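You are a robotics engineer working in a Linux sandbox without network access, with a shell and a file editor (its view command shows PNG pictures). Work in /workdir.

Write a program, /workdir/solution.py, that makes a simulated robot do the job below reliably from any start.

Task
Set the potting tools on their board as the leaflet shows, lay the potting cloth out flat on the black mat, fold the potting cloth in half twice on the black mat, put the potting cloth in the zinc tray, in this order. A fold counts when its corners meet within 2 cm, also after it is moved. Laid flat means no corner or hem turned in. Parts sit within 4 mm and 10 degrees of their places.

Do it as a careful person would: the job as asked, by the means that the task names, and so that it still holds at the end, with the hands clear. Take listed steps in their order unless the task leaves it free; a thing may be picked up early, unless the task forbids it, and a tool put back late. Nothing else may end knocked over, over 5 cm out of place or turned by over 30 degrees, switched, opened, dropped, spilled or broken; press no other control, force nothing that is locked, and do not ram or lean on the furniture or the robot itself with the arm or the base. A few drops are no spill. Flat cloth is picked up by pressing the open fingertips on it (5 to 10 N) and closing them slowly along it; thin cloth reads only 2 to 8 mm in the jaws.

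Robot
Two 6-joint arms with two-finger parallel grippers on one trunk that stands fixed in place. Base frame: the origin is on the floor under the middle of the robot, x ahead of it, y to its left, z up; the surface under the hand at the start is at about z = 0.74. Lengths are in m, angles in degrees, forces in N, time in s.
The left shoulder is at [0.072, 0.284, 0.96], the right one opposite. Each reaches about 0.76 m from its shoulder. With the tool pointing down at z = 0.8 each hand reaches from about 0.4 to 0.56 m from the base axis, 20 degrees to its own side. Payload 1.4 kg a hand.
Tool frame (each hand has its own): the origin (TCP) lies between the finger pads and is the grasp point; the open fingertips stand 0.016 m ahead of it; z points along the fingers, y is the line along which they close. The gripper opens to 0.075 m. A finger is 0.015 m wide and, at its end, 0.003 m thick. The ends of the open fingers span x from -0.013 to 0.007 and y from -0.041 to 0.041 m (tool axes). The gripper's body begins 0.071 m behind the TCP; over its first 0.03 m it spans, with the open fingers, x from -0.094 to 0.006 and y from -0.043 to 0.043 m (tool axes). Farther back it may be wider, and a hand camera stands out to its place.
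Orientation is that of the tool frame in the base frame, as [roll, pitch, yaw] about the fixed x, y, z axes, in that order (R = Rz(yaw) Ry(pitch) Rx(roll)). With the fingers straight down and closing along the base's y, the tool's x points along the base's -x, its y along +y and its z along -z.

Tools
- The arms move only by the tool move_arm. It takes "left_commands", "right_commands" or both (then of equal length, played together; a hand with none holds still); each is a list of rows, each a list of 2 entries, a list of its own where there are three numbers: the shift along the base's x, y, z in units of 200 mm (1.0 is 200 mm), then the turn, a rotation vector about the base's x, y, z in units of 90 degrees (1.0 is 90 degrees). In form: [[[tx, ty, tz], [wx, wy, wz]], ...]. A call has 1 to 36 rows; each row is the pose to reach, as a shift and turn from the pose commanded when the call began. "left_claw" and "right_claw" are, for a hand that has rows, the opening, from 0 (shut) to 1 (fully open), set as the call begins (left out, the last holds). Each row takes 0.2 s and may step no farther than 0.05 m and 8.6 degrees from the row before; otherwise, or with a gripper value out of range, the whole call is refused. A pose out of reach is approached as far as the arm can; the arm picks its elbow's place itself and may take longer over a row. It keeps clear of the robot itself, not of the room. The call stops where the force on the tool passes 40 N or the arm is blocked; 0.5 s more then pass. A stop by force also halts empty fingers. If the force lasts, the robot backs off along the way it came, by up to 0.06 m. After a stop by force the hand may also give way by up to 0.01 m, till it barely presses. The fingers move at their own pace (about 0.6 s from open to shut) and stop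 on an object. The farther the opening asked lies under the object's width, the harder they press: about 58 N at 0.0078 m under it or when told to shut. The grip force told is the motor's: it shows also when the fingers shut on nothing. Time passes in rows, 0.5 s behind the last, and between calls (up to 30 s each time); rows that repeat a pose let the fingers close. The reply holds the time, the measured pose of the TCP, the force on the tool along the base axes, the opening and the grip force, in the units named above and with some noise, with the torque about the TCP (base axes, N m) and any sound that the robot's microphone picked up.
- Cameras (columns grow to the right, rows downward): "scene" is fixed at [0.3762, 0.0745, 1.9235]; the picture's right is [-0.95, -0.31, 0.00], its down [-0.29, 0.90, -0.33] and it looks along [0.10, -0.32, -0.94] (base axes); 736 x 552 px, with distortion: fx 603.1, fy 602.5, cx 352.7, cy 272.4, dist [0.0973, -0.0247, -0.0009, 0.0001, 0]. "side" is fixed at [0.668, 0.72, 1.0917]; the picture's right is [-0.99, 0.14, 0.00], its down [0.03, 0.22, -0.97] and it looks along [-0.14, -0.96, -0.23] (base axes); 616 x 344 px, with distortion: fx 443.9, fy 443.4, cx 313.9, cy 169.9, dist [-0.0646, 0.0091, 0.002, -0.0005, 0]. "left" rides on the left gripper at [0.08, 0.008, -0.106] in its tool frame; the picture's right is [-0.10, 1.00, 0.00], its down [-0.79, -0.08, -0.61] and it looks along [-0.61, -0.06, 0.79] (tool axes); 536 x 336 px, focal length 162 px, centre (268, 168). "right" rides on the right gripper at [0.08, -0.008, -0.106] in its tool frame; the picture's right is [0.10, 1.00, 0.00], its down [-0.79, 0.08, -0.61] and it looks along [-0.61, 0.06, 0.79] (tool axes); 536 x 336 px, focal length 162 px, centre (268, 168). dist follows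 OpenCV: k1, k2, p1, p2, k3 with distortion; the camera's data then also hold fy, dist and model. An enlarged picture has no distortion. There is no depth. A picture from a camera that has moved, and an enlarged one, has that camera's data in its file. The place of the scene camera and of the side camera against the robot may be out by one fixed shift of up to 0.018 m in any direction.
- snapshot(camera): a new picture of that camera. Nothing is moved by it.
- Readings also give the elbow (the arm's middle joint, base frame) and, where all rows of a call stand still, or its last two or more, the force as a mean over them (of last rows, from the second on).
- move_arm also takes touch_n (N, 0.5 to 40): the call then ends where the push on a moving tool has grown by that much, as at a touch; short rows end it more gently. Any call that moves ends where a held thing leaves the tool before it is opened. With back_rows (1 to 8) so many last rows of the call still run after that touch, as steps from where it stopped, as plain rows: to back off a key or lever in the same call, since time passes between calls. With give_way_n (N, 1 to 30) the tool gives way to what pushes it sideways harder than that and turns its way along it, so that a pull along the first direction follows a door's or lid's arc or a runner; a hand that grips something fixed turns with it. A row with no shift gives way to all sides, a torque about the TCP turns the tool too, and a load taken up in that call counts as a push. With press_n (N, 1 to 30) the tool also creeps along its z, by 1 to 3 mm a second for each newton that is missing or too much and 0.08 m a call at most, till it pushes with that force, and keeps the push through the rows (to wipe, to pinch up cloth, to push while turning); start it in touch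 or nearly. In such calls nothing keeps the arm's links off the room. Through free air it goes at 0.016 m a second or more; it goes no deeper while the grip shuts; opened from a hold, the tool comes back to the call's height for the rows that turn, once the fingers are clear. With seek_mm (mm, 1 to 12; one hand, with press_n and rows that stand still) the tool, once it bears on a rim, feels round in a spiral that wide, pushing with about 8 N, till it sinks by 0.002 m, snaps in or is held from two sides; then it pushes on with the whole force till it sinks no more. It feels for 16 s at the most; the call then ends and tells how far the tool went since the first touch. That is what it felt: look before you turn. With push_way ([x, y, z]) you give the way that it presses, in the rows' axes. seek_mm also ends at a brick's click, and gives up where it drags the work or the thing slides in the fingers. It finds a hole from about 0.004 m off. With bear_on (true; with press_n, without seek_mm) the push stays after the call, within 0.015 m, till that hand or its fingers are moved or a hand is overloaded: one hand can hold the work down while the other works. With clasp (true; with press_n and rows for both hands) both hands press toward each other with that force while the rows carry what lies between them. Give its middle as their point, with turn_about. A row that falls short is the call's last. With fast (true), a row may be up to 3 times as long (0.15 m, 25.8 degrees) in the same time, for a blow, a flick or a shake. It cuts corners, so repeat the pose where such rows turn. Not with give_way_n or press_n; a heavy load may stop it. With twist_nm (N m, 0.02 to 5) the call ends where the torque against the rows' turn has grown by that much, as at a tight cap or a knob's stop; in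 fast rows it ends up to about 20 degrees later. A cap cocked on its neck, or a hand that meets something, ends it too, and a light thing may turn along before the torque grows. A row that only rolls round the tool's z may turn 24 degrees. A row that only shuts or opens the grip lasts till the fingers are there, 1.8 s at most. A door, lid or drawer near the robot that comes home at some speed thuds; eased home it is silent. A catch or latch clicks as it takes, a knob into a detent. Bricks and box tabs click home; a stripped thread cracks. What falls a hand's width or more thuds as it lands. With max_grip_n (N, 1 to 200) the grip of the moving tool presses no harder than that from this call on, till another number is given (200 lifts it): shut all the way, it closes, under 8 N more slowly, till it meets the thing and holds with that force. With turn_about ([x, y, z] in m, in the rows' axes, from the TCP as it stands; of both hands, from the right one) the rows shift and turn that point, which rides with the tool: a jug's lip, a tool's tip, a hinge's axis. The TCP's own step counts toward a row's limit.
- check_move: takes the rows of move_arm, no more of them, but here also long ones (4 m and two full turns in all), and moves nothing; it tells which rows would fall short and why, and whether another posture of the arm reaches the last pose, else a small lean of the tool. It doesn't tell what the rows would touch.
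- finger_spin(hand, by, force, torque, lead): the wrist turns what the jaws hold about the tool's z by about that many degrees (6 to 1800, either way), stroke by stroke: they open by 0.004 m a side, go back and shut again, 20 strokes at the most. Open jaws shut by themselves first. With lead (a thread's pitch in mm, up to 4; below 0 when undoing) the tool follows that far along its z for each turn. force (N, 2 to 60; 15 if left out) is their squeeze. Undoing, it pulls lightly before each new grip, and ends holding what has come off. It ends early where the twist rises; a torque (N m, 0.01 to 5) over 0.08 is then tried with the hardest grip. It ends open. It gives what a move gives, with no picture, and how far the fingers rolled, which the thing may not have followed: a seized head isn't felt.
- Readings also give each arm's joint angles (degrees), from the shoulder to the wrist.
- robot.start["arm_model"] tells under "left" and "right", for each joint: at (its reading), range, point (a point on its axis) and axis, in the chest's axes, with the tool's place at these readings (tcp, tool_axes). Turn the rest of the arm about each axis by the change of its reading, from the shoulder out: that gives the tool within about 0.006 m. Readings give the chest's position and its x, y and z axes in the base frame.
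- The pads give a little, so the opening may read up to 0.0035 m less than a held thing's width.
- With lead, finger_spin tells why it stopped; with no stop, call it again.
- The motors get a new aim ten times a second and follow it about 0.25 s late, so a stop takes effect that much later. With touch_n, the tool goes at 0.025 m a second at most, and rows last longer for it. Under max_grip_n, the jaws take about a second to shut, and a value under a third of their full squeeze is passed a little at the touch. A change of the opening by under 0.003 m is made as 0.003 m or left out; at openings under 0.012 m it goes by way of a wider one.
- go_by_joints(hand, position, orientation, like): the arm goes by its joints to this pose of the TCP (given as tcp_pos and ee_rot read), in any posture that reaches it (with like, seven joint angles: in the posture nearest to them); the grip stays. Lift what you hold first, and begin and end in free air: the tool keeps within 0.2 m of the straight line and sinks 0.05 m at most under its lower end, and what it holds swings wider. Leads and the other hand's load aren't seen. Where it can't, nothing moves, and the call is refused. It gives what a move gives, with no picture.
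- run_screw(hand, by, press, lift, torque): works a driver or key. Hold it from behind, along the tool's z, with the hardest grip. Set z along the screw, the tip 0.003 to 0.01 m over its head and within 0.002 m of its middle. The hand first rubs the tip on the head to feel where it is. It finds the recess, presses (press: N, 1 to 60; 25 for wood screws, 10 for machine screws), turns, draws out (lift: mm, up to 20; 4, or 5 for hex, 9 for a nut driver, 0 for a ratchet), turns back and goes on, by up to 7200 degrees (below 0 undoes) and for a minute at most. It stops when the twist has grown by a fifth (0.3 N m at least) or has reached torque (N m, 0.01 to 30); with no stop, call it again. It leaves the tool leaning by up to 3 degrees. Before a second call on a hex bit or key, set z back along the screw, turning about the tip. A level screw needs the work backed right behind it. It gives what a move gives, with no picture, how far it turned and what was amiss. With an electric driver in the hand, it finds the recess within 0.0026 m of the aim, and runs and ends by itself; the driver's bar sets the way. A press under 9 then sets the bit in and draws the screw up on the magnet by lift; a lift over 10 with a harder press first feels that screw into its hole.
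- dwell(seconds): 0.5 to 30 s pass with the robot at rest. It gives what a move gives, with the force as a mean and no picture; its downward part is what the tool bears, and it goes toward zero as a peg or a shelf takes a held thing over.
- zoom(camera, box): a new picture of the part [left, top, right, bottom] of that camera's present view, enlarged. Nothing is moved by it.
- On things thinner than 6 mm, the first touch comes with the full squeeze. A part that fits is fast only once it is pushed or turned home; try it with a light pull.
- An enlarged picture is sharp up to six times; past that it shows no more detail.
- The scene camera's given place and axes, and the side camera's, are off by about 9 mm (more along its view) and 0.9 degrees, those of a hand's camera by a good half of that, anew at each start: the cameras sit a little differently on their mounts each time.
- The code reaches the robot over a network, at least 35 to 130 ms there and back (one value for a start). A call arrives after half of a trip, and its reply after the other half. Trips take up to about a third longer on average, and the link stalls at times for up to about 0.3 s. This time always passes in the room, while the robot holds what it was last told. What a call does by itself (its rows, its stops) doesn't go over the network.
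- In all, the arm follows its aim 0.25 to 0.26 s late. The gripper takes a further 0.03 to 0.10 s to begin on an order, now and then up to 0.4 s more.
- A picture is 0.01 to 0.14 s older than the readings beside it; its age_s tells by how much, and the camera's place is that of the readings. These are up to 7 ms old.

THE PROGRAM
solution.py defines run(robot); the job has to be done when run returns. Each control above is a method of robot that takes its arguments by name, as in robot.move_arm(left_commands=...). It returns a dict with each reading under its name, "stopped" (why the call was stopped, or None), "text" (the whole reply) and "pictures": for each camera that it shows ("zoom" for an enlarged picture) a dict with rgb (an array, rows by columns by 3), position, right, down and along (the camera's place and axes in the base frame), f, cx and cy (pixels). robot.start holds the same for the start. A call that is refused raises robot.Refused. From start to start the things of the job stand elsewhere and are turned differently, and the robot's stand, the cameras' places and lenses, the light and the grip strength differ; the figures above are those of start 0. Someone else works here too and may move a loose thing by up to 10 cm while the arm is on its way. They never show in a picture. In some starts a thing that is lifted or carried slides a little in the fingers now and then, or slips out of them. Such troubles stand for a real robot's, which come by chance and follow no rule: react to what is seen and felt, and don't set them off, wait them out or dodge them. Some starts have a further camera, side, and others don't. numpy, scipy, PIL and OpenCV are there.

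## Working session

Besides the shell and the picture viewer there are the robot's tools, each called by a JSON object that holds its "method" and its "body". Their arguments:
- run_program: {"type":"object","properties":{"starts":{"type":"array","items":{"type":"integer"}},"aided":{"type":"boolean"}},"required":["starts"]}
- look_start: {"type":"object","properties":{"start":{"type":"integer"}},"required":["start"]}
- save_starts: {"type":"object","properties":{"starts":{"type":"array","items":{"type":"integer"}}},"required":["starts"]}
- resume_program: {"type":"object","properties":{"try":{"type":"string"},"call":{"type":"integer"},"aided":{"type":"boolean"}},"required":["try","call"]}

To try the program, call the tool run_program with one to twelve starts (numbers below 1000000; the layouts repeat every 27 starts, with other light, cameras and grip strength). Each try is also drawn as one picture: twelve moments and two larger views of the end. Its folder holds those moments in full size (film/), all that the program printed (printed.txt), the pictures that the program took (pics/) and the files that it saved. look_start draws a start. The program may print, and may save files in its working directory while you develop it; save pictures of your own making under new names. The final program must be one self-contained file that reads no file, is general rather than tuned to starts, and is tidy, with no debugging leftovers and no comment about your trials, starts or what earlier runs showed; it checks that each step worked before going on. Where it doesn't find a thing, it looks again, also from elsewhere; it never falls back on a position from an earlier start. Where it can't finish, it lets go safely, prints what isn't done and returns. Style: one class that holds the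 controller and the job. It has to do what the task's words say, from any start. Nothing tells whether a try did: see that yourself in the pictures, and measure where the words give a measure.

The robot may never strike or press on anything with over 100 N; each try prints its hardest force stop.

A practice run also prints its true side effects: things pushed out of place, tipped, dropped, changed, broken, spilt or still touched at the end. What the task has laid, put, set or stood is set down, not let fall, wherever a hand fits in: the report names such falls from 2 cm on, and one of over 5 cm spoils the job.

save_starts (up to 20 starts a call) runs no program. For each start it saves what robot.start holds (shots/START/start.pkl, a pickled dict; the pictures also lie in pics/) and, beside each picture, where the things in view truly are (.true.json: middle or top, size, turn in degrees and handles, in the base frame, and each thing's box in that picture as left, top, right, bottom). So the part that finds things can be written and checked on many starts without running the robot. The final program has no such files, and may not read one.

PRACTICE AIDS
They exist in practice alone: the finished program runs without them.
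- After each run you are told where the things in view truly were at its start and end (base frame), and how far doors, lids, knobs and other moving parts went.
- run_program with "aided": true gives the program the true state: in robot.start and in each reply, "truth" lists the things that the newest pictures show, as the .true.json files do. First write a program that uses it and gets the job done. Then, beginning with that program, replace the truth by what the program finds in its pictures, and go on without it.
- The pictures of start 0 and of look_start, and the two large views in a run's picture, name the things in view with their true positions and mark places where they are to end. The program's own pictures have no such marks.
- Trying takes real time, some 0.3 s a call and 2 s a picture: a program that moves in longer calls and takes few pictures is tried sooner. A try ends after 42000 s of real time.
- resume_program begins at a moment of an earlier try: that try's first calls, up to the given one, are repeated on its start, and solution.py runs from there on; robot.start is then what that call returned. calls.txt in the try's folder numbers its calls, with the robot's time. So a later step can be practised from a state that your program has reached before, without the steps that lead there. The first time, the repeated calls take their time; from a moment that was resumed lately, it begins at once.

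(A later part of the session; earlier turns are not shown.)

View /workdir/tmp/m.png

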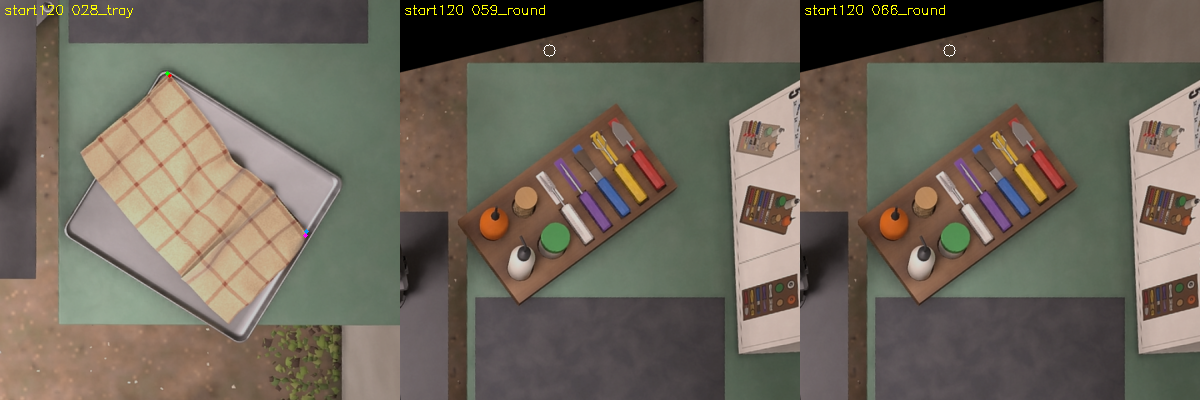

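```bash
cd /workdir && cat > t141.py <<'EOF'
exec(open('vl.py').read())
import glob,re
for d in sorted(glob.glob('runs/08[5-9]_*')):
    fs=sorted(glob.glob(d+'/v_*round.pkl'))[:2]+sorted(glob.glob(d+'/v_*tray.pkl'))[-1:]+sorted(glob.glob(d+'/v_*near.pkl'))[:2]+sorted(glob.glob(d+'/v_*round.pkl'))[-1:]
    o=[];fl=None
    for f in fs:
        v=vload(f)
        if not v.share: continue
        t=cv2.GaussianBlur(v.tones,(0,0),1.);o.append(np.median(t[v.mask>0],0)[0])
        if fl is None:
            T=t[:,:60].reshape(-1,3);T=T[(T[:,0]-T[:,1]>.17)&(T[:,0]>.035)&(T[:,2]>3.45)];fl=np.median(T,0) if len(T)>2000 else 0
    if o: print(d[5:],np.round(o,2),np.round(fl,2))
EOF
python3 t141.py; python3 - <<'EOF'
import json,glob,numpy as np
t=json.load(open('/workdir/shots/0/pics/'+[f.split('/')[-1] for f in glob.glob('/workdir/shots/0/pics/*scene*.true.json')][0])) if glob.glob('/workdir/shots/0/pics/*scene*.true.json') else None
print([x['name'] for x in (t if isinstance(t,list) else t.get('things',[]))] if t else glob.glob('/workdir/shots/0/*'))
EOF
```

```text
085_start63 [0.13 0.13 0.13 0.12 0.12 0.13] [ 0.16 -0.21  4.57]
085_start66 [0.13 0.13 0.13 0.12 0.13 0.13] 0
085_start79 [0.13 0.14 0.13 0.12 0.13 0.13] 0
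086_start68 [0.14 0.14 0.14 0.13 0.13 0.14] [ 0.16 -0.2   4.58]
087_start100 [0.13 0.13 0.13 0.11 0.12 0.13] [ 0.16 -0.21  4.46]
087_start114 [0.13 0.13 0.13] [ 0.27 -0.28  4.22]
087_start58 [0.13 0.13 0.12 0.12 0.13] [ 0.16 -0.21  4.51]
087_start62 [0.12 0.13 0.12] 0
087_start94 [0.13 0.13 0.13] 0
087_start98 [0.13 0.14 0.13 0.13 0.14 0.14] 0
088_start108 [0.13 0.13 0.13] 0
088_start110 [0.14 0.14 0.14 0.13 0.14 0.14] 0
088_start111 [0.12 0.12 0.12 0.11 0.12 0.13] 0
088_start112 [0.12 0.13 0.11 0.12 0.13] [ 0.16 -0.21  4.46]
088_start113 [0.13 0.14 0.13 0.12 0.13 0.13] 0
088_start115 [0.12 0.12 0.12 0.11 0.11 0.12] [ 0.17 -0.21  4.48]
088_start117 [0.13 0.13 0.13 0.13 0.13 0.13] [ 0.17 -0.21  4.51]
088_start118 [0.13 0.13 0.13 0.12 0.13 0.14] 0
088_start119 [0.13 0.13 0.13 0.13 0.13 0.13] 0
088_start120 [0.12 0.12 0.1  0.12 0.13 0.15] 0
088_start122 [0.13 0.13 0.13 0.12 0.12 0.13] [ 0.16 -0.2   4.63]
['tool board', 'red mini spade', 'yellow mini rake', 'blue mini brush', 'purple mini dibber', 'white mini fork', 'squeeze bottle', 'air blower', 'sealed powder tub', 'twine spool', 'potting cloth', 'black mat', 'kit tray', 'zinc tray']
```

```bash
cd /workdir && cat > t142.py <<'EOF'
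exec(open('t75.py').read().split("if __name__")[0])
def log(*a): pass
for r in sorted(glob.glob('runs/088_*')+glob.glob('runs/087_*')):
    j=Replay(r);f=j.q['scene'][0];j.survey();j.q['scene'].insert(0,f);cam=j.picture('scene');F=j.table_frame()
    xs=np.arange(-.4,.6,.005);ys=np.arange(-.9,.9,.005);G=apply(F,np.stack([*np.meshgrid(xs,ys,indexing='ij'),np.zeros((len(xs),len(ys)))],-1));p=project(cam,G)
    m=(sample(likeness(cam,'table'),p)>.4)&in_view(cam,p);m=ndimage.binary_opening(m,np.ones((5,5)));l,n=ndimage.label(m);m=np.isin(l,[i for i in range(1,n+1) if (l==i).sum()>400])
    print(r[9:],np.round([xs[m.any(1)][[0,-1]],ys[m.any(0)][[0,-1]]],3).tolist(),end='; ')
EOF
python3 t142.py
```

```text
start100 [[-0.24, 0.455], [-0.645, 0.645]]; start106 [[-0.235, 0.455], [-0.645, 0.645]]; start114 [[-0.24, 0.455], [-0.645, 0.645]]; start58 [[-0.24, 0.455], [-0.645, 0.645]]; start62 [[-0.4, 0.595], [-0.455, 0.24]]; start81 [[-0.235, 0.455], [-0.645, 0.645]]; start94 [[-0.24, 0.455], [-0.645, 0.645]]; start98 [[-0.24, 0.455], [-0.645, 0.65]]; start108 [[-0.235, 0.455], [-0.645, 0.645]]; start109 [[-0.235, 0.455], [-0.645, 0.645]]; start110 [[-0.235, 0.455], [-0.645, 0.645]]; start111 [[-0.24, 0.455], [-0.65, 0.645]]; start112 [[-0.24, 0.455], [-0.645, 0.645]]; start113 [[-0.235, 0.455], [-0.645, 0.645]]; start115 [[-0.24, 0.455], [-0.645, 0.645]]; start117 [[-0.24, 0.455], [-0.645, 0.645]]; start118 [[-0.24, 0.455], [-0.645, 0.645]]; start119 [[-0.235, 0.455], [-0.645, 0.645]]; start120 [[-0.235, 0.455], [-0.645, 0.645]]; start122 [[-0.235, 0.455], [-0.645, 0.645]]; 
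```

```bash
cd /workdir && cat > t143.py <<'EOF'
exec(open('t75.py').read().split("if __name__")[0])
def log(*a): pass
ims=[]
for r in ['runs/087_start62','runs/086_start62']:
    j=Replay(r);f=j.q['scene'][0];print(f,j.survey());print(j.mat[:2,3],j.board[:2,3],j.tray[:2,3],np.degrees(heading(j.table_frame()[:,0])))
    j.q['scene'].insert(0,f);cam=j.picture('scene');im=cam.rgb.copy()
    for T,h in((j.tray,TRAY_HALF),(j.board,BOARD_HALF),(j.mat,MAT_HALF)):
        for p in project(cam,apply(T,box_outline((0,0),h,.01)[0])): cv2.circle(im,tuple(int(x) for x in p),1,(255,255,0),-1)
    ims.append(im)
Image.fromarray(cv2.resize(np.hstack(ims),None,fx=.75,fy=.75)).save('tmp/m.png')
EOF
python3 t143.py; head -5 runs/087_start62/dev.txt | cut -c1-150
```

```text
runs/087_start62/pics/005_scene.png False
[0.3873 0.2322] [ 0.5272 -0.0684] [ 0.5875 -0.05  ] 134.77506884485712
runs/086_start62/pics/005_scene.png False
[0.3873 0.2322] [ 0.5272 -0.0684] [ 0.5875 -0.0525] 134.77720753077293
survey 0.17
survey 0.35
calib 2.6
   board share 0.99 [-0.1 -0. ]
   seek squeeze bottle 0.77 True err [5 3 0] 0 tilt 0
```

View /workdir/tmp/m.png

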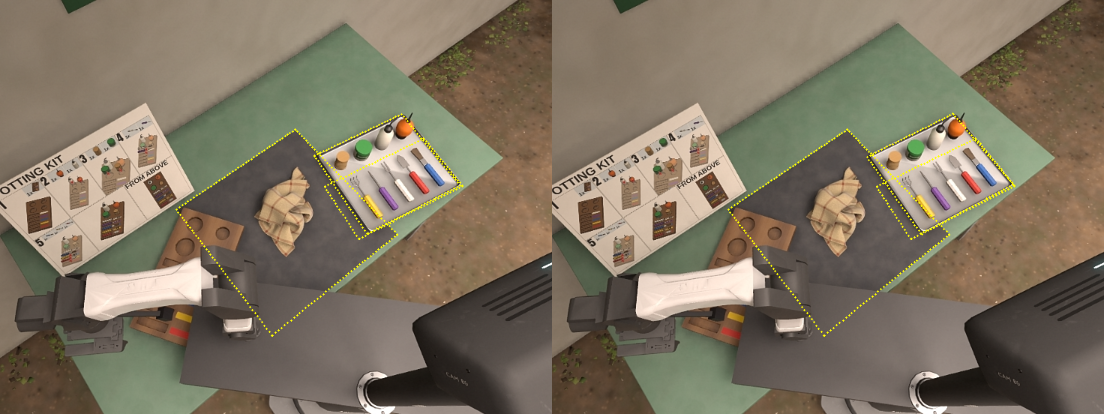

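```bash
cd /workdir && grep -n "PARKINGS\b\|^PARKED" src/*.py | cut -c1-200; for d in runs/08[5-8]_*; do echo -n "${d:14}:$(grep '^survey' $d/dev.txt | cut -c8- | tr '\n' ,) "; done; echo; grep -n -B2 -A12 "def calibrate" src/g_arms.py | grep -n "DEV"; grep -n "survey" src/g_arms.py
```

```text
src/c_body.py:6:PARKED = np.radians([-100, -5, 105, 70, 90, 0])
src/c_body.py:7:PARKINGS = PARKED + np.radians([[-back, lean, -lean, 0, 0, 0] for back, lean in ((0, 0), (20, 0), (42, 0), (42, 30))])
src/h_plan.py:91:            centres, radii = arm_balls(hand, PARKINGS)
src/h_plan.py:93:            self.parking[hand] = PARKINGS[((passing < radii[:, None] + 0.01).any(1).sum(1) + 3 * np.arange(len(PARKINGS))).argmin()]
60:0.56, 63:0.94, 66:0.92, 79:0.89, 58:0.88, 62:0.17,0.35, 68:0.94, 87:0.54, 100:0.90, 106:0.93, 114:0.65, 58:0.88, 62:0.17,0.35, 81:0.84, 94:0.93, 98:0.96, 108:0.94, 109:0.73, 110:0.84, 111:0.81, 112:0.88, 113:0.91, 115:0.92, 117:0.94, 118:0.85, 119:0.95, 120:0.92, 122:0.94, 
189:    def survey(self):
203:        log('survey %.2f' % fit.share)  # DEV
253:        """Fits both arms' errors and the place of the surveyed table to the hand cameras' poses and fingertip pixels."""
```

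```bash
cd /workdir && cat > e29b.py <<'EOF'
from ed import *
between('src/g_arms.py','    def survey(self):','    def sight_landmarks','''    def survey(self, least):
        """Finds mat, board and tray in the scene camera and fits that camera's pose to them; tells whether this share of their edges showed."""
        cam = self.picture("scene")
        mat, board = find_mat(cam)[0], find_board(cam)[0]
        if mat is None or board is None:
            return False

        def views(v):
            c, b = moved_camera(cam, nudged(cam.T, v)), slid(board, v[9:])
            return [(c, slid(mat, v[6:9]), MAT_EDGES, None), (c, b, lambda: board_edges(c, b), None)]

        fit = fit_outlines(views, [0.015] * 3 + [0.012] * 3 + [0.02, 0.02, 0.05] * 2, (8, 5, 3, 2))
        log('survey %.2f' % fit.share)  # DEV
        if fit.share > least:
            self.scene_pose, self.mat, self.board = nudged(cam.T, fit.v), slid(mat, fit.v[6:9]), slid(board, fit.v[9:])
            self.tray = find_tray(moved_camera(cam, self.scene_pose))[0]
        return self.tray is not None

''')
sub('src/h_plan.py','''self.swing(h, PARKED) if self.tray is None else self.way_to(h, self.parking[h]) for h''','''(self.swing if self.tray is None else self.way_to)(h, self.parking[h]) for h''')
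sub('src/r_job.py','''        """Finds mat, board and tray and measures the arms against them; tells whether it found them."""
        self.park()
        if not any(self.survey() for _ in range(3)):
            return False
        self.calibrate()
        self.review()
        return True
''','''        """Finds mat, board and tray, with the arms farther back if they hide them, and measures the arms against them; tells whether it could."""
        for parking, least in zip(PARKINGS[[0, 2, 3, 2, 0]], (0.7, 0.55, 0.45, 0.3, 0.3)):
            self.parking = dict.fromkeys(HANDS, parking)
            self.park()
            if self.survey(least):
                self.parking = dict.fromkeys(HANDS, PARKED)
                self.park()
                self.calibrate()
                self.review()
                return True
        return False
''')
sub('src/p_cloth.py','''        unknown |= (x < -MAT_HALF[0] - 0.012) | ((x >''','''        unknown |= (x < -MAT_HALF[0] - 0.012) | (np.abs(y) > TABLE_END) | ((x >''')
sub('src/e_cloth_vision.py','''TOW_HEIGHT, TOW_GAP, PINCH_FORCE, WIDE_GAP, LEAFLET_FOOT = 0.035, 0.03, 7, 0.06, (0.252, 0.11)
''','''TOW_HEIGHT, TOW_GAP, PINCH_FORCE, WIDE_GAP = 0.035, 0.03, 7, 0.06
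LEAFLET_FOOT, TABLE_END = (0.252, 0.11), 0.645
# What the jaws read at the least on a ridge of one layer of cloth and of two; more than the last is a crumpled wad.
ONE_LAYER, TWO_LAYERS, WAD = 0.001, 0.00285, 0.009
''')
sub('src/p_cloth.py','return 0.001 < self.gap(hand) < 0.03','return ONE_LAYER < self.gap(hand) < 0.03')
sub('src/p_cloth.py','(self.gap(hand) < 0.009 or attempt == 2)','(self.gap(hand) < WAD or attempt == 2)')
sub('src/e_cloth_vision.py','''def top_shortfall(view, corners, k):''','''def turned(ways, angle):
    return [direction(heading(way) + angle) for way in ways]


def top_shortfall(view, corners, k):''')
open('src/e_cloth_vision.py','a').write('''

def folded_packet(view, creases):
    """The cloth folded in four, with the ways that its creases face and how far its layers have slipped; None if it is not so folded."""
    if view is None or not 0.19 < view.share < 0.32:
        return None
    packet = oblong(view, creases[1])
    packet.view, packet.creases = view, (across(packet.facing) * np.sign(across(packet.facing) @ creases[0]), packet.facing)
    short = top_shortfall(view, packet.corners, (packet.corners @ sum(packet.creases)).argmin())
    packet.slip = max(norm(np.maximum(short - 0.004, 0)), packet.sides.max() - HALF_SIDE - 0.009)
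    return packet
''')
F='src/q_fold.py'
sub(F,'closed, short = strip.facing, CLOTH_SIDE - strip.sides[[0, 2]]','closed, short = strip.facing, CLOTH_SIDE + 0.003 - strip.sides[[0, 2]]')
between(F,'    def grip_ridge(','    def release_crease','''    def grip_ridge(self, hand, T):
        """Brings the parted fingers, clear of the mat, to a pose astride a ridge of cloth and shuts them; tells whether they hold two layers."""
        self.follow({hand: [shifted(T, 0.001 * UP)]}, 0.015)
        self.settle(hand, T, 0.002, 2)
        self.work_jaws([hand], 0, 2, max_grip_n=25)
        log('   ridge', hand, self.gap(hand))  # DEV
        return self.gap(hand) > TWO_LAYERS

    def pinch_strip(self, poses, inner):
        """Takes both layers of the strip. Only a pinch at its closed edge raises both, so the other hand follows that ridge outward."""
        (hand, T), = inner.items()
        first = OTHER[hand]
        if not self.pinch({first: poses[first]}, FOLD_GAP, 0.03, 0.003):
            return False
        self.follow({hand: [shifted(T, 0.045 * UP)]}, claws={hand: RIDGE_GAP})
        self.settle(hand, shifted(T, 0.045 * UP), 0.002, 2)
        if not self.grip_ridge(hand, shifted(T, 0.005 * UP)):
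            lifted = self.where(first)
            self.follow({first: [lifted, shifted(lifted, 0.025 * UP)], hand: [shifted(T, 0.005 * UP)] * 2}, 0.01, claws={hand: RIDGE_GAP})
            self.grip_ridge(hand, shifted(T, 0.003 * UP))
            self.follow({first: [lifted]}, 0.015)
        if self.gap(hand) < TWO_LAYERS:
            return False
        self.follow({hand: [shifted(T, 0.03 * UP), shifted(T, 0.01 * UP)]}, 0.015)
        self.work_jaws([hand], 0.022)
        return self.grip_ridge(hand, shifted(poses[hand], 0.007 * UP))

    def aim_fold(self, view, places):
        """Takes the hands over the crease for the first passable place and aims them by their own cameras; gives that place, or None."""
        for place in places:
            grip = place.grip
            self.hover_for(grip)
            if self.passable({h: [T, *place.plans[h]] for h, T in grip.poses.items()}):
                dev_place(self, place)  # DEV
                shifts = {h: self.cloth_shift(h, view, apply(T, FINGERTIP)[:2]) for h, T in grip.poses.items()}
                if any(shift is None for shift in shifts.values()):
                    break
                grip.poses = {h: shifted(T, lift_to(shifts[h], 0.0)) for h, T in grip.poses.items()}
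                grip.inner = {h: shifted(T, lift_to(sum(shifts.values()) / 2, 0.0)) for h, T in grip.inner.items()}
                return place
        return None

    def fold(self, place):
        """Pinches the crease with both hands, lifts the cloth and lays it at a place; tells whether they held it all the way."""
        grip = place.grip
        held = self.pinch_strip(grip.poses, grip.inner) if grip.inner else self.pinch(grip.poses, FOLD_GAP, 0.012, 0.003)
        dev_ridge(self, None, place, None)  # DEV
        if not held or max(map(self.gap, HANDS)) > WAD:
            self.let_go(HANDS, FOLD_GAP)
            return False
        held = not self.follow(place.plans, 0.03, free=False) and all(map(self.holds_cloth, HANDS))
        dev_laid(self)  # DEV
        self.release_crease(HANDS)
        return held

''')
sub(F,'poses=poses, cost=cost, inner=None))','poses=poses, cost=cost, inner={}))')
between(F,'    def fold_once(','    def plan_tow','''    def fold_once(self):
        """Lays the cloth out flat and folds it in half; gives the way that the crease faces, or None."""
        for _ in range(4):
            view = self.lay_flat()
            if view is None:
                break
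            dev_stage(self, 'flat')  # DEV
            place = self.aim_fold(view, self.first_folds(view))
            if place and self.fold(place):
                return place.way
        return None

    def fold_again(self, closed):
        """Folds the strip, whose crease faces this way, in half; gives the ways that both creases face, or None.

        A pinch that fails has shifted one layer on the other, so there is no second one."""
        dev_stage(self, 'fold1', closed)  # DEV
        for _ in range(3):
            view, strip = self.arrange_strip(closed) or (None, None)
            if strip is None:
                break
            dev_stage(self, 'strip', strip.facing)  # DEV
            closed, place = strip.facing, self.aim_fold(view, self.second_folds(view, strip))
            if place:
                return (closed, place.way) if self.fold(place) else None
        return None

    # ------------------------------------------------------------ taking the folded cloth to the tray

    def aim_packet(self, creases):
        """Turns the folded cloth until its closed corner points at the tray; gives how it lies then, or None if it is not folded."""
        for attempt in range(5):
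            packet = folded_packet(self.cloth_in_sight(), creases)
            if packet is None:
                break
            swing = wrap(heading(self.tray[:2, 3] - packet.middle) - heading(sum(packet.creases)))
            dev_packet(self, packet.view, packet, swing)  # DEV
            if abs(swing) < 0.3 or attempt == 4:
                break
            swing = next((s for s in np.clip(swing, -1.4, 1.4) * np.array([1, 0.6, 0.3]) if self.draw_cloth(packet.middle, np.zeros(2), s, WIDE_GAP)), 0.0)
            creases = turned(packet.creases, 0.55 * swing)
        return packet

''')
sub(F,'plans=plans, run=0.025 * tilt)','plans=plans, run=0.025 * tilt, swing=swing)')
between(F,'    def tow(self',None,'''    def tow(self, packet, aside, attempt):
        """Takes the folded cloth this far from its closed corner and tows it into the tray; gives the ways that its creases face then, or None.

        The first attempts leave off sooner where the hand's camera or the jaws raise a doubt."""
        k = int((packet.corners[1] - packet.corners[0]) @ packet.creases[0] > 0)
        apex, along, back = packet.corners[k], packet.corners[1 - k] - packet.corners[k], packet.corners[3 - k] - packet.corners[k]
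        point = apex + unit(back) * np.clip(norm(back) - HALF_SIDE + RIDGE - 0.008, 0.004, 0.012) + aside * unit(along)
        by, inward = self.tray[:2, 3] - packet.middle, lift_to(unit(across(along) * (across(along) @ back)), 0.0)
        plan = self.plan_tow(point, inward, by + 0.015 * unit(by))
        log('   tow', plan.cost, plan.cost < 50 and (plan.hand, plan.run), 'size', packet.sides)  # DEV
        if plan.cost >= 50:
            self.draw_cloth(apex + 0.07 * unit(packet.middle - apex), 0.09 * unit(unit(by) * (norm(by) > 0.4) + 0.5 * unit(-apex)), gap=RIDGE_GAP)
            return None
        hand = plan.hand
        self.travel(hand, shifted(plan.pose, 0.05 * UP), RIDGE_GAP, still=2)
        shift = self.cloth_shift(hand, packet.view, point)
        if shift is None and attempt == 0:
            return None
        self.scoop(hand, plan.pose if shift is None else shifted(plan.pose, lift_to(shift / 2, 0.0)), inward, plan.run)
        if self.gap(hand) < (TWO_LAYERS if attempt < 4 else ONE_LAYER):
            self.let_go([hand], RIDGE_GAP)
            return None
        self.follow(plan.plans, 0.025, free=False)
        dev_laid(self)  # DEV
        held = self.holds_cloth(hand)
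        self.release_crease([hand])
        return turned(packet.creases, plan.swing * held)

    def settle_in_tray(self, creases):
        """Slides the folded cloth off the tray's rim, square into its middle; gives how it lies once it is inside, or None."""
        for attempt in range(4):
            self.park()
            self.track_furniture(self.picture("scene"))
            packet = folded_packet(self.look_at_cloth("scene", self.tray[:2, 3], 0.3), creases)
            if packet is None:
                break
            margin = (TRAY_HALF - np.abs(apply(inverse(self.tray), lift_to(packet.view.outline, TRAY_Z))[:, :2])).min()
            dev_tray(self, packet, margin)  # DEV
            if margin > (0.026, 0.016, 0.008, 0.004)[attempt]:
                return packet
            if attempt == 3 or norm(packet.middle - self.tray[:2, 3]) > 0.11:
                break
            swing = 0.8 * ((heading(self.tray[:, 0]) - heading(packet.facing) + math.pi / 4) % (math.pi / 2) - math.pi / 4)
            self.draw_cloth(packet.middle, self.tray[:2, 3] - packet.middle, swing, WIDE_GAP, TRAY_Z + 0.002)
            creases = turned(packet.creases, 0.55 * swing)
        return None

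    def stow_cloth(self, creases, slip):
        """Brings the folded cloth, whose creases face these ways, into the tray; tells whether it lies there with no more slip than this."""
        dev_stage(self, 'fold2', creases)  # DEV
        if dev_redo(self): return False  # DEV
        for attempt, aside in enumerate((0.03, 0.03, 0.03, 0.045, 0.06, 0.03, 0.045)):
            packet = self.aim_packet(creases)
            if packet is None or (attempt == 0 and packet.slip > slip):
                break
            creases = self.tow(packet, aside, attempt)
            stowed, creases = creases and self.settle_in_tray(creases), creases or packet.creases
            if stowed:
                return stowed.slip <= slip
        return False
''')
sub('src/r_job.py','''        for _ in range(4):
            closed = self.fold_once()
            creases = None if closed is None else self.fold_again(closed)
            if creases is not None and self.stow_cloth(creases):''','''        for slip in (0.0115, 0.013, 0.014, 0.015, 0.016):
            closed = self.fold_once()
            creases = None if closed is None else self.fold_again(closed)
            if creases is not None and self.stow_cloth(creases, slip):''')
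sub('exp/plib.py',"def dev_tray(j,v,m): log('TRAYED',keepv(j,v,'tray'),'share %.3f margin %.0f'%(v.share,m*1e3),","def dev_tray(j,P,m): v=P.view;log('TRAYED',keepv(j,v,'tray'),'share %.3f margin %.0f slip %.0f'%(v.share,m*1e3,P.slip*1e3),")
sub('exp/plib.py',"'swing %d'%np.degrees(swing),pairs(j))","'swing %d slip %.0f'%(np.degrees(swing),P.slip*1e3),pairs(j))")
open('exp/plib.py','a').write('''
def dev_redo(j): return False
''')
EOF
python3 e29b.py && ./fin.sh tmp/final_test.py && python3 names.py tmp/final_test.py 2>&1 | tail -5; grep -h "tow grip" runs/08[6-8]*/dev.txt | awk '{print $3}' | tr '\n' ' '; grep "tow grip\|TRAYED" runs/088_start122/dev.txt runs/087_start100/dev.txt | cut -c1-120
```

```text
unknown self: set() unused methods: {'perform', '__init__'}
unused globals {'run', 'nominal_mount'}
unknown self: set() unused methods: {'__init__', 'perform'}
0.0038 0.0251 0.0043 0.0182 0.0046 0.0042 0.0046 0.0028 0.0048 0.0028 0.0039 0.0041 0.0027 0.0035 0.0046 0.0045 0.002 0.002 0.0214 0.0262 0.0035 0.0048 runs/088_start122/dev.txt:   tow grip 0.0214 [-4.5 -6.6 -2.6]
runs/088_start122/dev.txt:TRAYED 042_tray share 0.267 margin -227 LAYERS s [9, 1, 0, 7] out [-9, -1, 0, -12] z [4, 2, 1,
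runs/088_start122/dev.txt:   tow grip 0.0262 [-2.7 -4.1 -1.5]
runs/088_start122/dev.txt:TRAYED 045_tray share 0.268 margin -227 LAYERS s [9, 1, 0, 7] out [-9, -1, 0, -12] z [4, 2, 1,
runs/088_start122/dev.txt:   tow grip 0.0035 [-6.6 -3.2 -0.2]
runs/088_start122/dev.txt:   tow grip 0.0048 [-0.3 -3.5  1.7]
runs/088_start122/dev.txt:TRAYED 048_tray share 0.259 margin 11 LAYERS s [5, -2, 0, 9] out [-11, -1, 0, -10] z [6, 5, 3,
runs/088_start122/dev.txt:TRAYED 049_tray share 0.258 margin 27 LAYERS s [3, -2, 0, 7] out [-12, -1, 0, -13] z [6, 5, 3,
runs/087_start100/dev.txt:   tow grip 0.0182 [-2.6 -6.7 -0.8]
runs/087_start100/dev.txt:TRAYED 027_tray share 0.268 margin -232 LAYERS s [5, -2, 0, 11] out [-7, 1, 0, -6] z [5, 5, 1,
runs/087_start100/dev.txt:   tow grip 0.0046 [-2.1 -1.3 -2.6]
runs/087_start100/dev.txt:TRAYED 030_tray share 0.263 margin 27 LAYERS s [5, -1, 0, 10] out [-9, -1, 0, -4] z [7, 7, 3, 
```

```bash
cd /workdir && wc -l src/*.py && cat mk.sh fin.sh && cat exp/p1.py exp/plib.py
```

```text
   198 src/a_geom.py
   256 src/b_vision.py
   114 src/c_body.py
    99 src/d_space.py
   264 src/e_cloth_vision.py
   341 src/f_items.py
   293 src/g_arms.py
   187 src/h_plan.py
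   514 src/k_items.py
   211 src/m_room.py
   530 src/p_cloth.py
   360 src/q_fold.py
    61 src/r_job.py
     5 src/z_run.py
  3433 total
#!/bin/bash
cd /workdir; cat src/[a-y]_*.py exp/devhead.py $(for n in "$@"; do echo exp/$n.py; done) > solution.py
#!/bin/bash
cd /workdir; cat src/[a-z]_*.py | grep -v '# DEV$' > ${1:-solution.py}; python names.py ${1:-solution.py} x | grep -v "unused local"
_stage=dev_stage
def dev_stage(j,name,arg=None):
    _stage(j,name,arg)
    if name=='items': j.robot._cap[0]=j.reading['clock']+1500
    if name=='fold1' and not getattr(j,'once',0): j.once=1;j.robot._cap[0]=max(j.robot._cap[0],j.reading['clock']+700)
def run(robot):
    j=PottingJob(Counted(robot));j.keep=0;j.robot._cap[0]=1500
    log('UNDONE',guarded(j.perform));guarded(dev_done,j)
import traceback
VIEWS=[]
def tcloth(j): return j.robot.truth.get('potting cloth') if hasattr(j.robot,'truth') else None
def keepv(j,v,tag,**more):
    k='%03d_%s'%(len(VIEWS),tag);VIEWS.append(k)
    pickle.dump(dict(origin=v.origin,tones=v.tones.astype(np.float16),unk=np.packbits(v.unk),rgb=cv2.imencode('.png',v.rgb)[1],truth=tcloth(j),mat=j.mat,tmat=getattr(j.robot,'truth',{}).get('black mat'),scene=j.scene_pose,**more),open('v_%s.pkl'%k,'wb'));return k
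def tshort(j):
    t=tcloth(j)
    if not t: return ''
    C=np.array(t['own_corners']);return 'open %.2f tshort %s z %s'%(t['lies_open'],np.round(376-np.linalg.norm(C-np.roll(C,1,0),axis=1)*1e3).astype(int).tolist(),np.round(C[:,2]*1e3-742).astype(int).tolist())
def dev_smooth(j,v,s,astray):
    log('SMOOTH',keepv(j,v,'smooth'),'share %.3f flaw %.0f astray %.0f'%(v.share,s.flaw*1e3,astray*1e3),*[np.round(x*1e3).astype(int).tolist() for x in (s.missing,s.notches,s.short,s.slack[:2])],tshort(j),'t %.0f'%j.reading['clock'])
def dev_round(j,v,g):
    log('ROUND',keepv(j,v,'round',marks=[x.point for x in (g or {}).values()]),'share %.2f'%v.share,g and {h:'%.1f'%x.hem for h,x in g.items()},tshort(j),'t %.0f n %d'%(j.reading['clock'],j.robot.n))
def dev_near(j,near,view,point): keepv(j,near,'near',point=point)
def dev_hang(j): pass
def dev_laid(j):
    j.robot.snapshot(camera='left');log('   laid',pairs(j))
def pairs(j):
    t=tcloth(j)
    if not t: return ''
    C=np.array(t['own_corners']);return {'%d%d'%(a,b):np.round((C[b]-C[a])*1e3).astype(int).tolist() for a,b in itertools.combinations(range(4),2) if norm(C[a]-C[b])<.12}
def dev_place(j,p): j.flat_truth=true_corners(j).copy();log('   fold: grip %d mid %s way %d %s'%(np.degrees(heading(p.grip.u)),p.middle,np.degrees(heading(p.way)),np.round(p.parts,1)),'tilt',[round(np.degrees(np.arcsin(abs(p.plans[h][-1][2,1])))) for h in HANDS])
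def dev_ridge(j,view,place,shifts):
    ref=keepv(j,view,'ref');C0=np.array(j.flat_truth);g=place.grip
    for h in HANDS:
        p=g.middle+SIDE[h]*g.reach*g.u;v=j.look_at_cloth(h,p,.2)
        if v: keepv(j,v,'lift',hand=h,T=j.where(h),ref=ref,point=p,way=place.way,shift=shifts[h],u=g.u)
    log('   hems moved',np.round((true_corners(j)-C0)[:,:2]@place.way*1e3))
def folded_view(j,tag,near=None):
    j.park();j.track_furniture(j.picture('scene'));v=j.look_at_cloth('scene',near);w=j.look_at_cloth('scene',v.middle,.24 if v.share>.35 else .16)
    log('FOLD',keepv(j,w,tag),'share %.3f'%w.share,pairs(j),'top',(tcloth(j) or {}).get('top_z'),'t %.0f n %d'%(j.reading['clock'],j.robot.n));return w
def offset(j): return j.mat[:2,3]-np.array(j.robot.truth['black mat']['top'][:2]) if 'black mat' in j.robot.truth else np.zeros(2)
def tpose(j,n):
    t=j.robot.truth.get(n);return t and (np.round(np.array(t['centre'][:2])*1e3).tolist(),t['yaw'])
def guarded(f,*a):
    try: return f(*a)
    except Exception: log('CRASH',traceback.format_exc()[-900:])
def dev_strip(j,v,s,flaw,here,best): log('STRIP',keepv(j,v,'strip'),'share %.3f flaw %.0f'%(v.share,flaw*1e3),*[np.round(x*1e3).astype(int).tolist() for x in (s.sides,s.ragged,s.skew)],'facing %d here %.1f/%.1f best %.1f/%.1f swing %d by %s'%(np.degrees(heading(s.facing)),here.cost,here.grip,best.cost,best.grip,np.degrees(wrap(best.yaw-here.yaw)),best.middle-s.middle),pairs(j))
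def dev_tray(j,P,m): v=P.view;log('TRAYED',keepv(j,v,'tray'),'share %.3f margin %.0f slip %.0f'%(v.share,m*1e3,P.slip*1e3),pairs(j),'t %.0f n %d'%(j.reading['clock'],j.robot.n))
def dev_packet(j,v,P,swing): log('PACKET',keepv(j,v,'packet'),'share %.3f'%v.share,np.round(P.sides*1e3).astype(int).tolist(),'swing %d slip %.0f'%(np.degrees(swing),P.slip*1e3),pairs(j))
def tray_name(j): return 'zinc tray' if 'zinc tray' in j.robot.truth else 'kit tray'
def dev_stage(j,name,arg=None):
    j.stage=(name,arg)
    if name=='items':
        log('ITEMS',[dev_seat(j,it)[5:] for it in KIT],'intr %.3f %.3f'%(j.intrusion(j.board,BOARD_HALF),j.intrusion(j.tray,TRAY_HALF)),j.strayed('board'),j.strayed('tray'))
    if name in('fold1','fold2'):
        v=folded_view(j,name);sidepic(j,name,np.r_[v.middle,MAT_Z],.13)
    checkpoint(j,name);times(j)
def dev_done(j):
    j.picture('scene');log('END',[dev_seat(j,it)[5:] for it in KIT],j.strayed('board'),j.strayed('tray'),pairs(j));times(j)
def dev_pinch(j,h,T):
    if tcloth(j): log('   corner dist',np.round(np.linalg.norm(true_corners(j)[:,:2]+offset(j)-apply(T,FINGERTIP)[:2],axis=1)*1e3).astype(int).tolist())
def dev_fetched(j,g):
    v=j.look_at_cloth()
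    if v: log('   fetched',keepv(j,v,'round',marks=[x.point for x in g.values()]))
def restore_from(robot,f):
    d=pickle.load(open(f,'rb'));j=PottingJob.__new__(PottingJob);vars(j).update(d);j.robot=Counted(robot);j.reading=robot.start;j.aim_lost=dict.fromkeys(HANDS,True);j.parking=getattr(j,'parking',dict.fromkeys(HANDS,PARKED));j.first_seen={};j.heap=[];j.spreads=iter(range(45));return j
def landing_pics(j,label):
    ims=[]
    for h in HANDS:
        c=j.zoom_on(h,j.tip(h)+np.array([[x,y,z] for x in(-.05,.05) for y in(-.05,.05) for z in(-.03,.01)]));ims.append(cv2.resize(c.rgb,(round(220*c.rgb.shape[1]/c.rgb.shape[0]),220),interpolation=cv2.INTER_AREA))
    m=(j.tip('left')+j.tip('right'))/2
    for name in('scene','side'):
        if name in j.gains:
            c=camera_of(j.robot.snapshot(camera=name)['pictures'][name]) if name=='side' else j.scene
            r=j.picture(name,box_round(c,np.vstack([box_corners(j.tip(h),.04) for h in HANDS]),0)).rgb;s=min(220/r.shape[0],330/r.shape[1]);r=cv2.resize(r,None,fx=s,fy=s,interpolation=cv2.INTER_AREA)
            ims.append(np.pad(r,((0,220-r.shape[0]),(0,0),(0,0))))
    im=np.hstack(ims)[:,:1300];frame(np.pad(im,((0,0),(0,1300-im.shape[1]),(0,0))),label)
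def landing_log(j,label,way):
    j.robot.snapshot(camera='left');C=true_corners(j);o=[]
    for h in HANDS:
        p=j.tip(h);d=C+np.r_[offset(j),0]-p;k=np.linalg.norm(d,axis=1).argmin();o.append('tip x %.0f z %.0f corner ahead %.0f z %.0f'%(p[:2]@way*1e3,(p[2]-MAT_Z)*1e3,d[k,:2]@way*1e3,C[k,2]*1e3-742))
    log('   ',label,' | '.join(o))
def dev_place(j,p):
    if not tcloth(j): return log('   fold: grip %d mid %s way %d %s'%(np.degrees(heading(p.grip.u)),p.middle,np.degrees(heading(p.way)),np.round(p.parts,1)))
    C=j.flat_truth=true_corners(j).copy();trail=[i for i in range(4) if (C[i,:2]-C[:,:2].mean(0))@p.way<0];lead=[i for i in range(4) if i not in trail]
    if p.grip.inner:
        tops=getattr(j,'tops',None)
        if tops: j.order=sorted(trail,key=lambda i:i not in tops)+sorted(lead,key=lambda i:i in tops)
        else: j.order=sorted(trail,key=lambda i:-C[i,2]);j.order+=sorted(lead,key=lambda i:(i-j.order[0])%2)
        j.axes2=np.array([p.way,SIDE[list(p.grip.inner)[0]]*p.grip.u])
    else: j.tops=trail;j.order=None
    log('   fold: grip %d mid %s way %d %s'%(np.degrees(heading(p.grip.u)),p.middle,np.degrees(heading(p.way)),np.round(p.parts,1)),'tilt',*[[int(np.degrees(math.atan2(-T[:2,2]@p.way,-T[2,2]))) for T in p.plans[h][-7::3]] for h in HANDS],'open',p.grip.inner and list(p.grip.inner),pairs(j))
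def pairs(j):
    t=tcloth(j)
    if not t: return ''
    C=np.array(t['own_corners']);D=np.linalg.norm(C[:,None]-C,axis=2)
    if D.max()<.12 and getattr(j,'order',None):
        R=(C[j.order,:2]-C[j.order[2],:2])@j.axes2.T
        return 'LAYERS s %s out %s z %s MAX %.0f ADJ %.0f'%(*[np.round(x*1e3).astype(int).tolist() for x in (R[:,0],R[:,1],C[j.order,2]-.742)],D.max()*1e3,max(D[i,i-1] for i in range(4))*1e3)
    return {'%d%d'%(a,b):np.round((C[b]-C[a])*1e3).astype(int).tolist() for a,b in itertools.combinations(range(4),2) if D[a,b]<.12}
def dev_ridge(j,view,place,shifts):
    if tcloth(j): j.robot.snapshot(camera='left');log('   hems moved',np.round((true_corners(j)-j.flat_truth)[j.order or slice(4),:2]@place.way*1e3),[j.gap(h) for h in HANDS])
def dev_rises(j,c,r):
    C=true_corners(j) if tcloth(j) else None
    log('   rises',np.round(r*1e3),C is not None and [round(C[np.linalg.norm(C[:,:2]+offset(j)-p,axis=1).argmin(),2]*1e3-742) for p in c],np.round(c[:,0],2))
def dev_scoop(j,h):
    c=j.zoom_on(h,j.tip(h)+np.array([[x,y,z] for x in(-.05,.05) for y in(-.05,.05) for z in(-.01,.02)]));Image.fromarray(c.rgb).save('scoop_%d.png'%j.robot.n);log('    ',pairs(j))

def dev_redo(j): return False
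```

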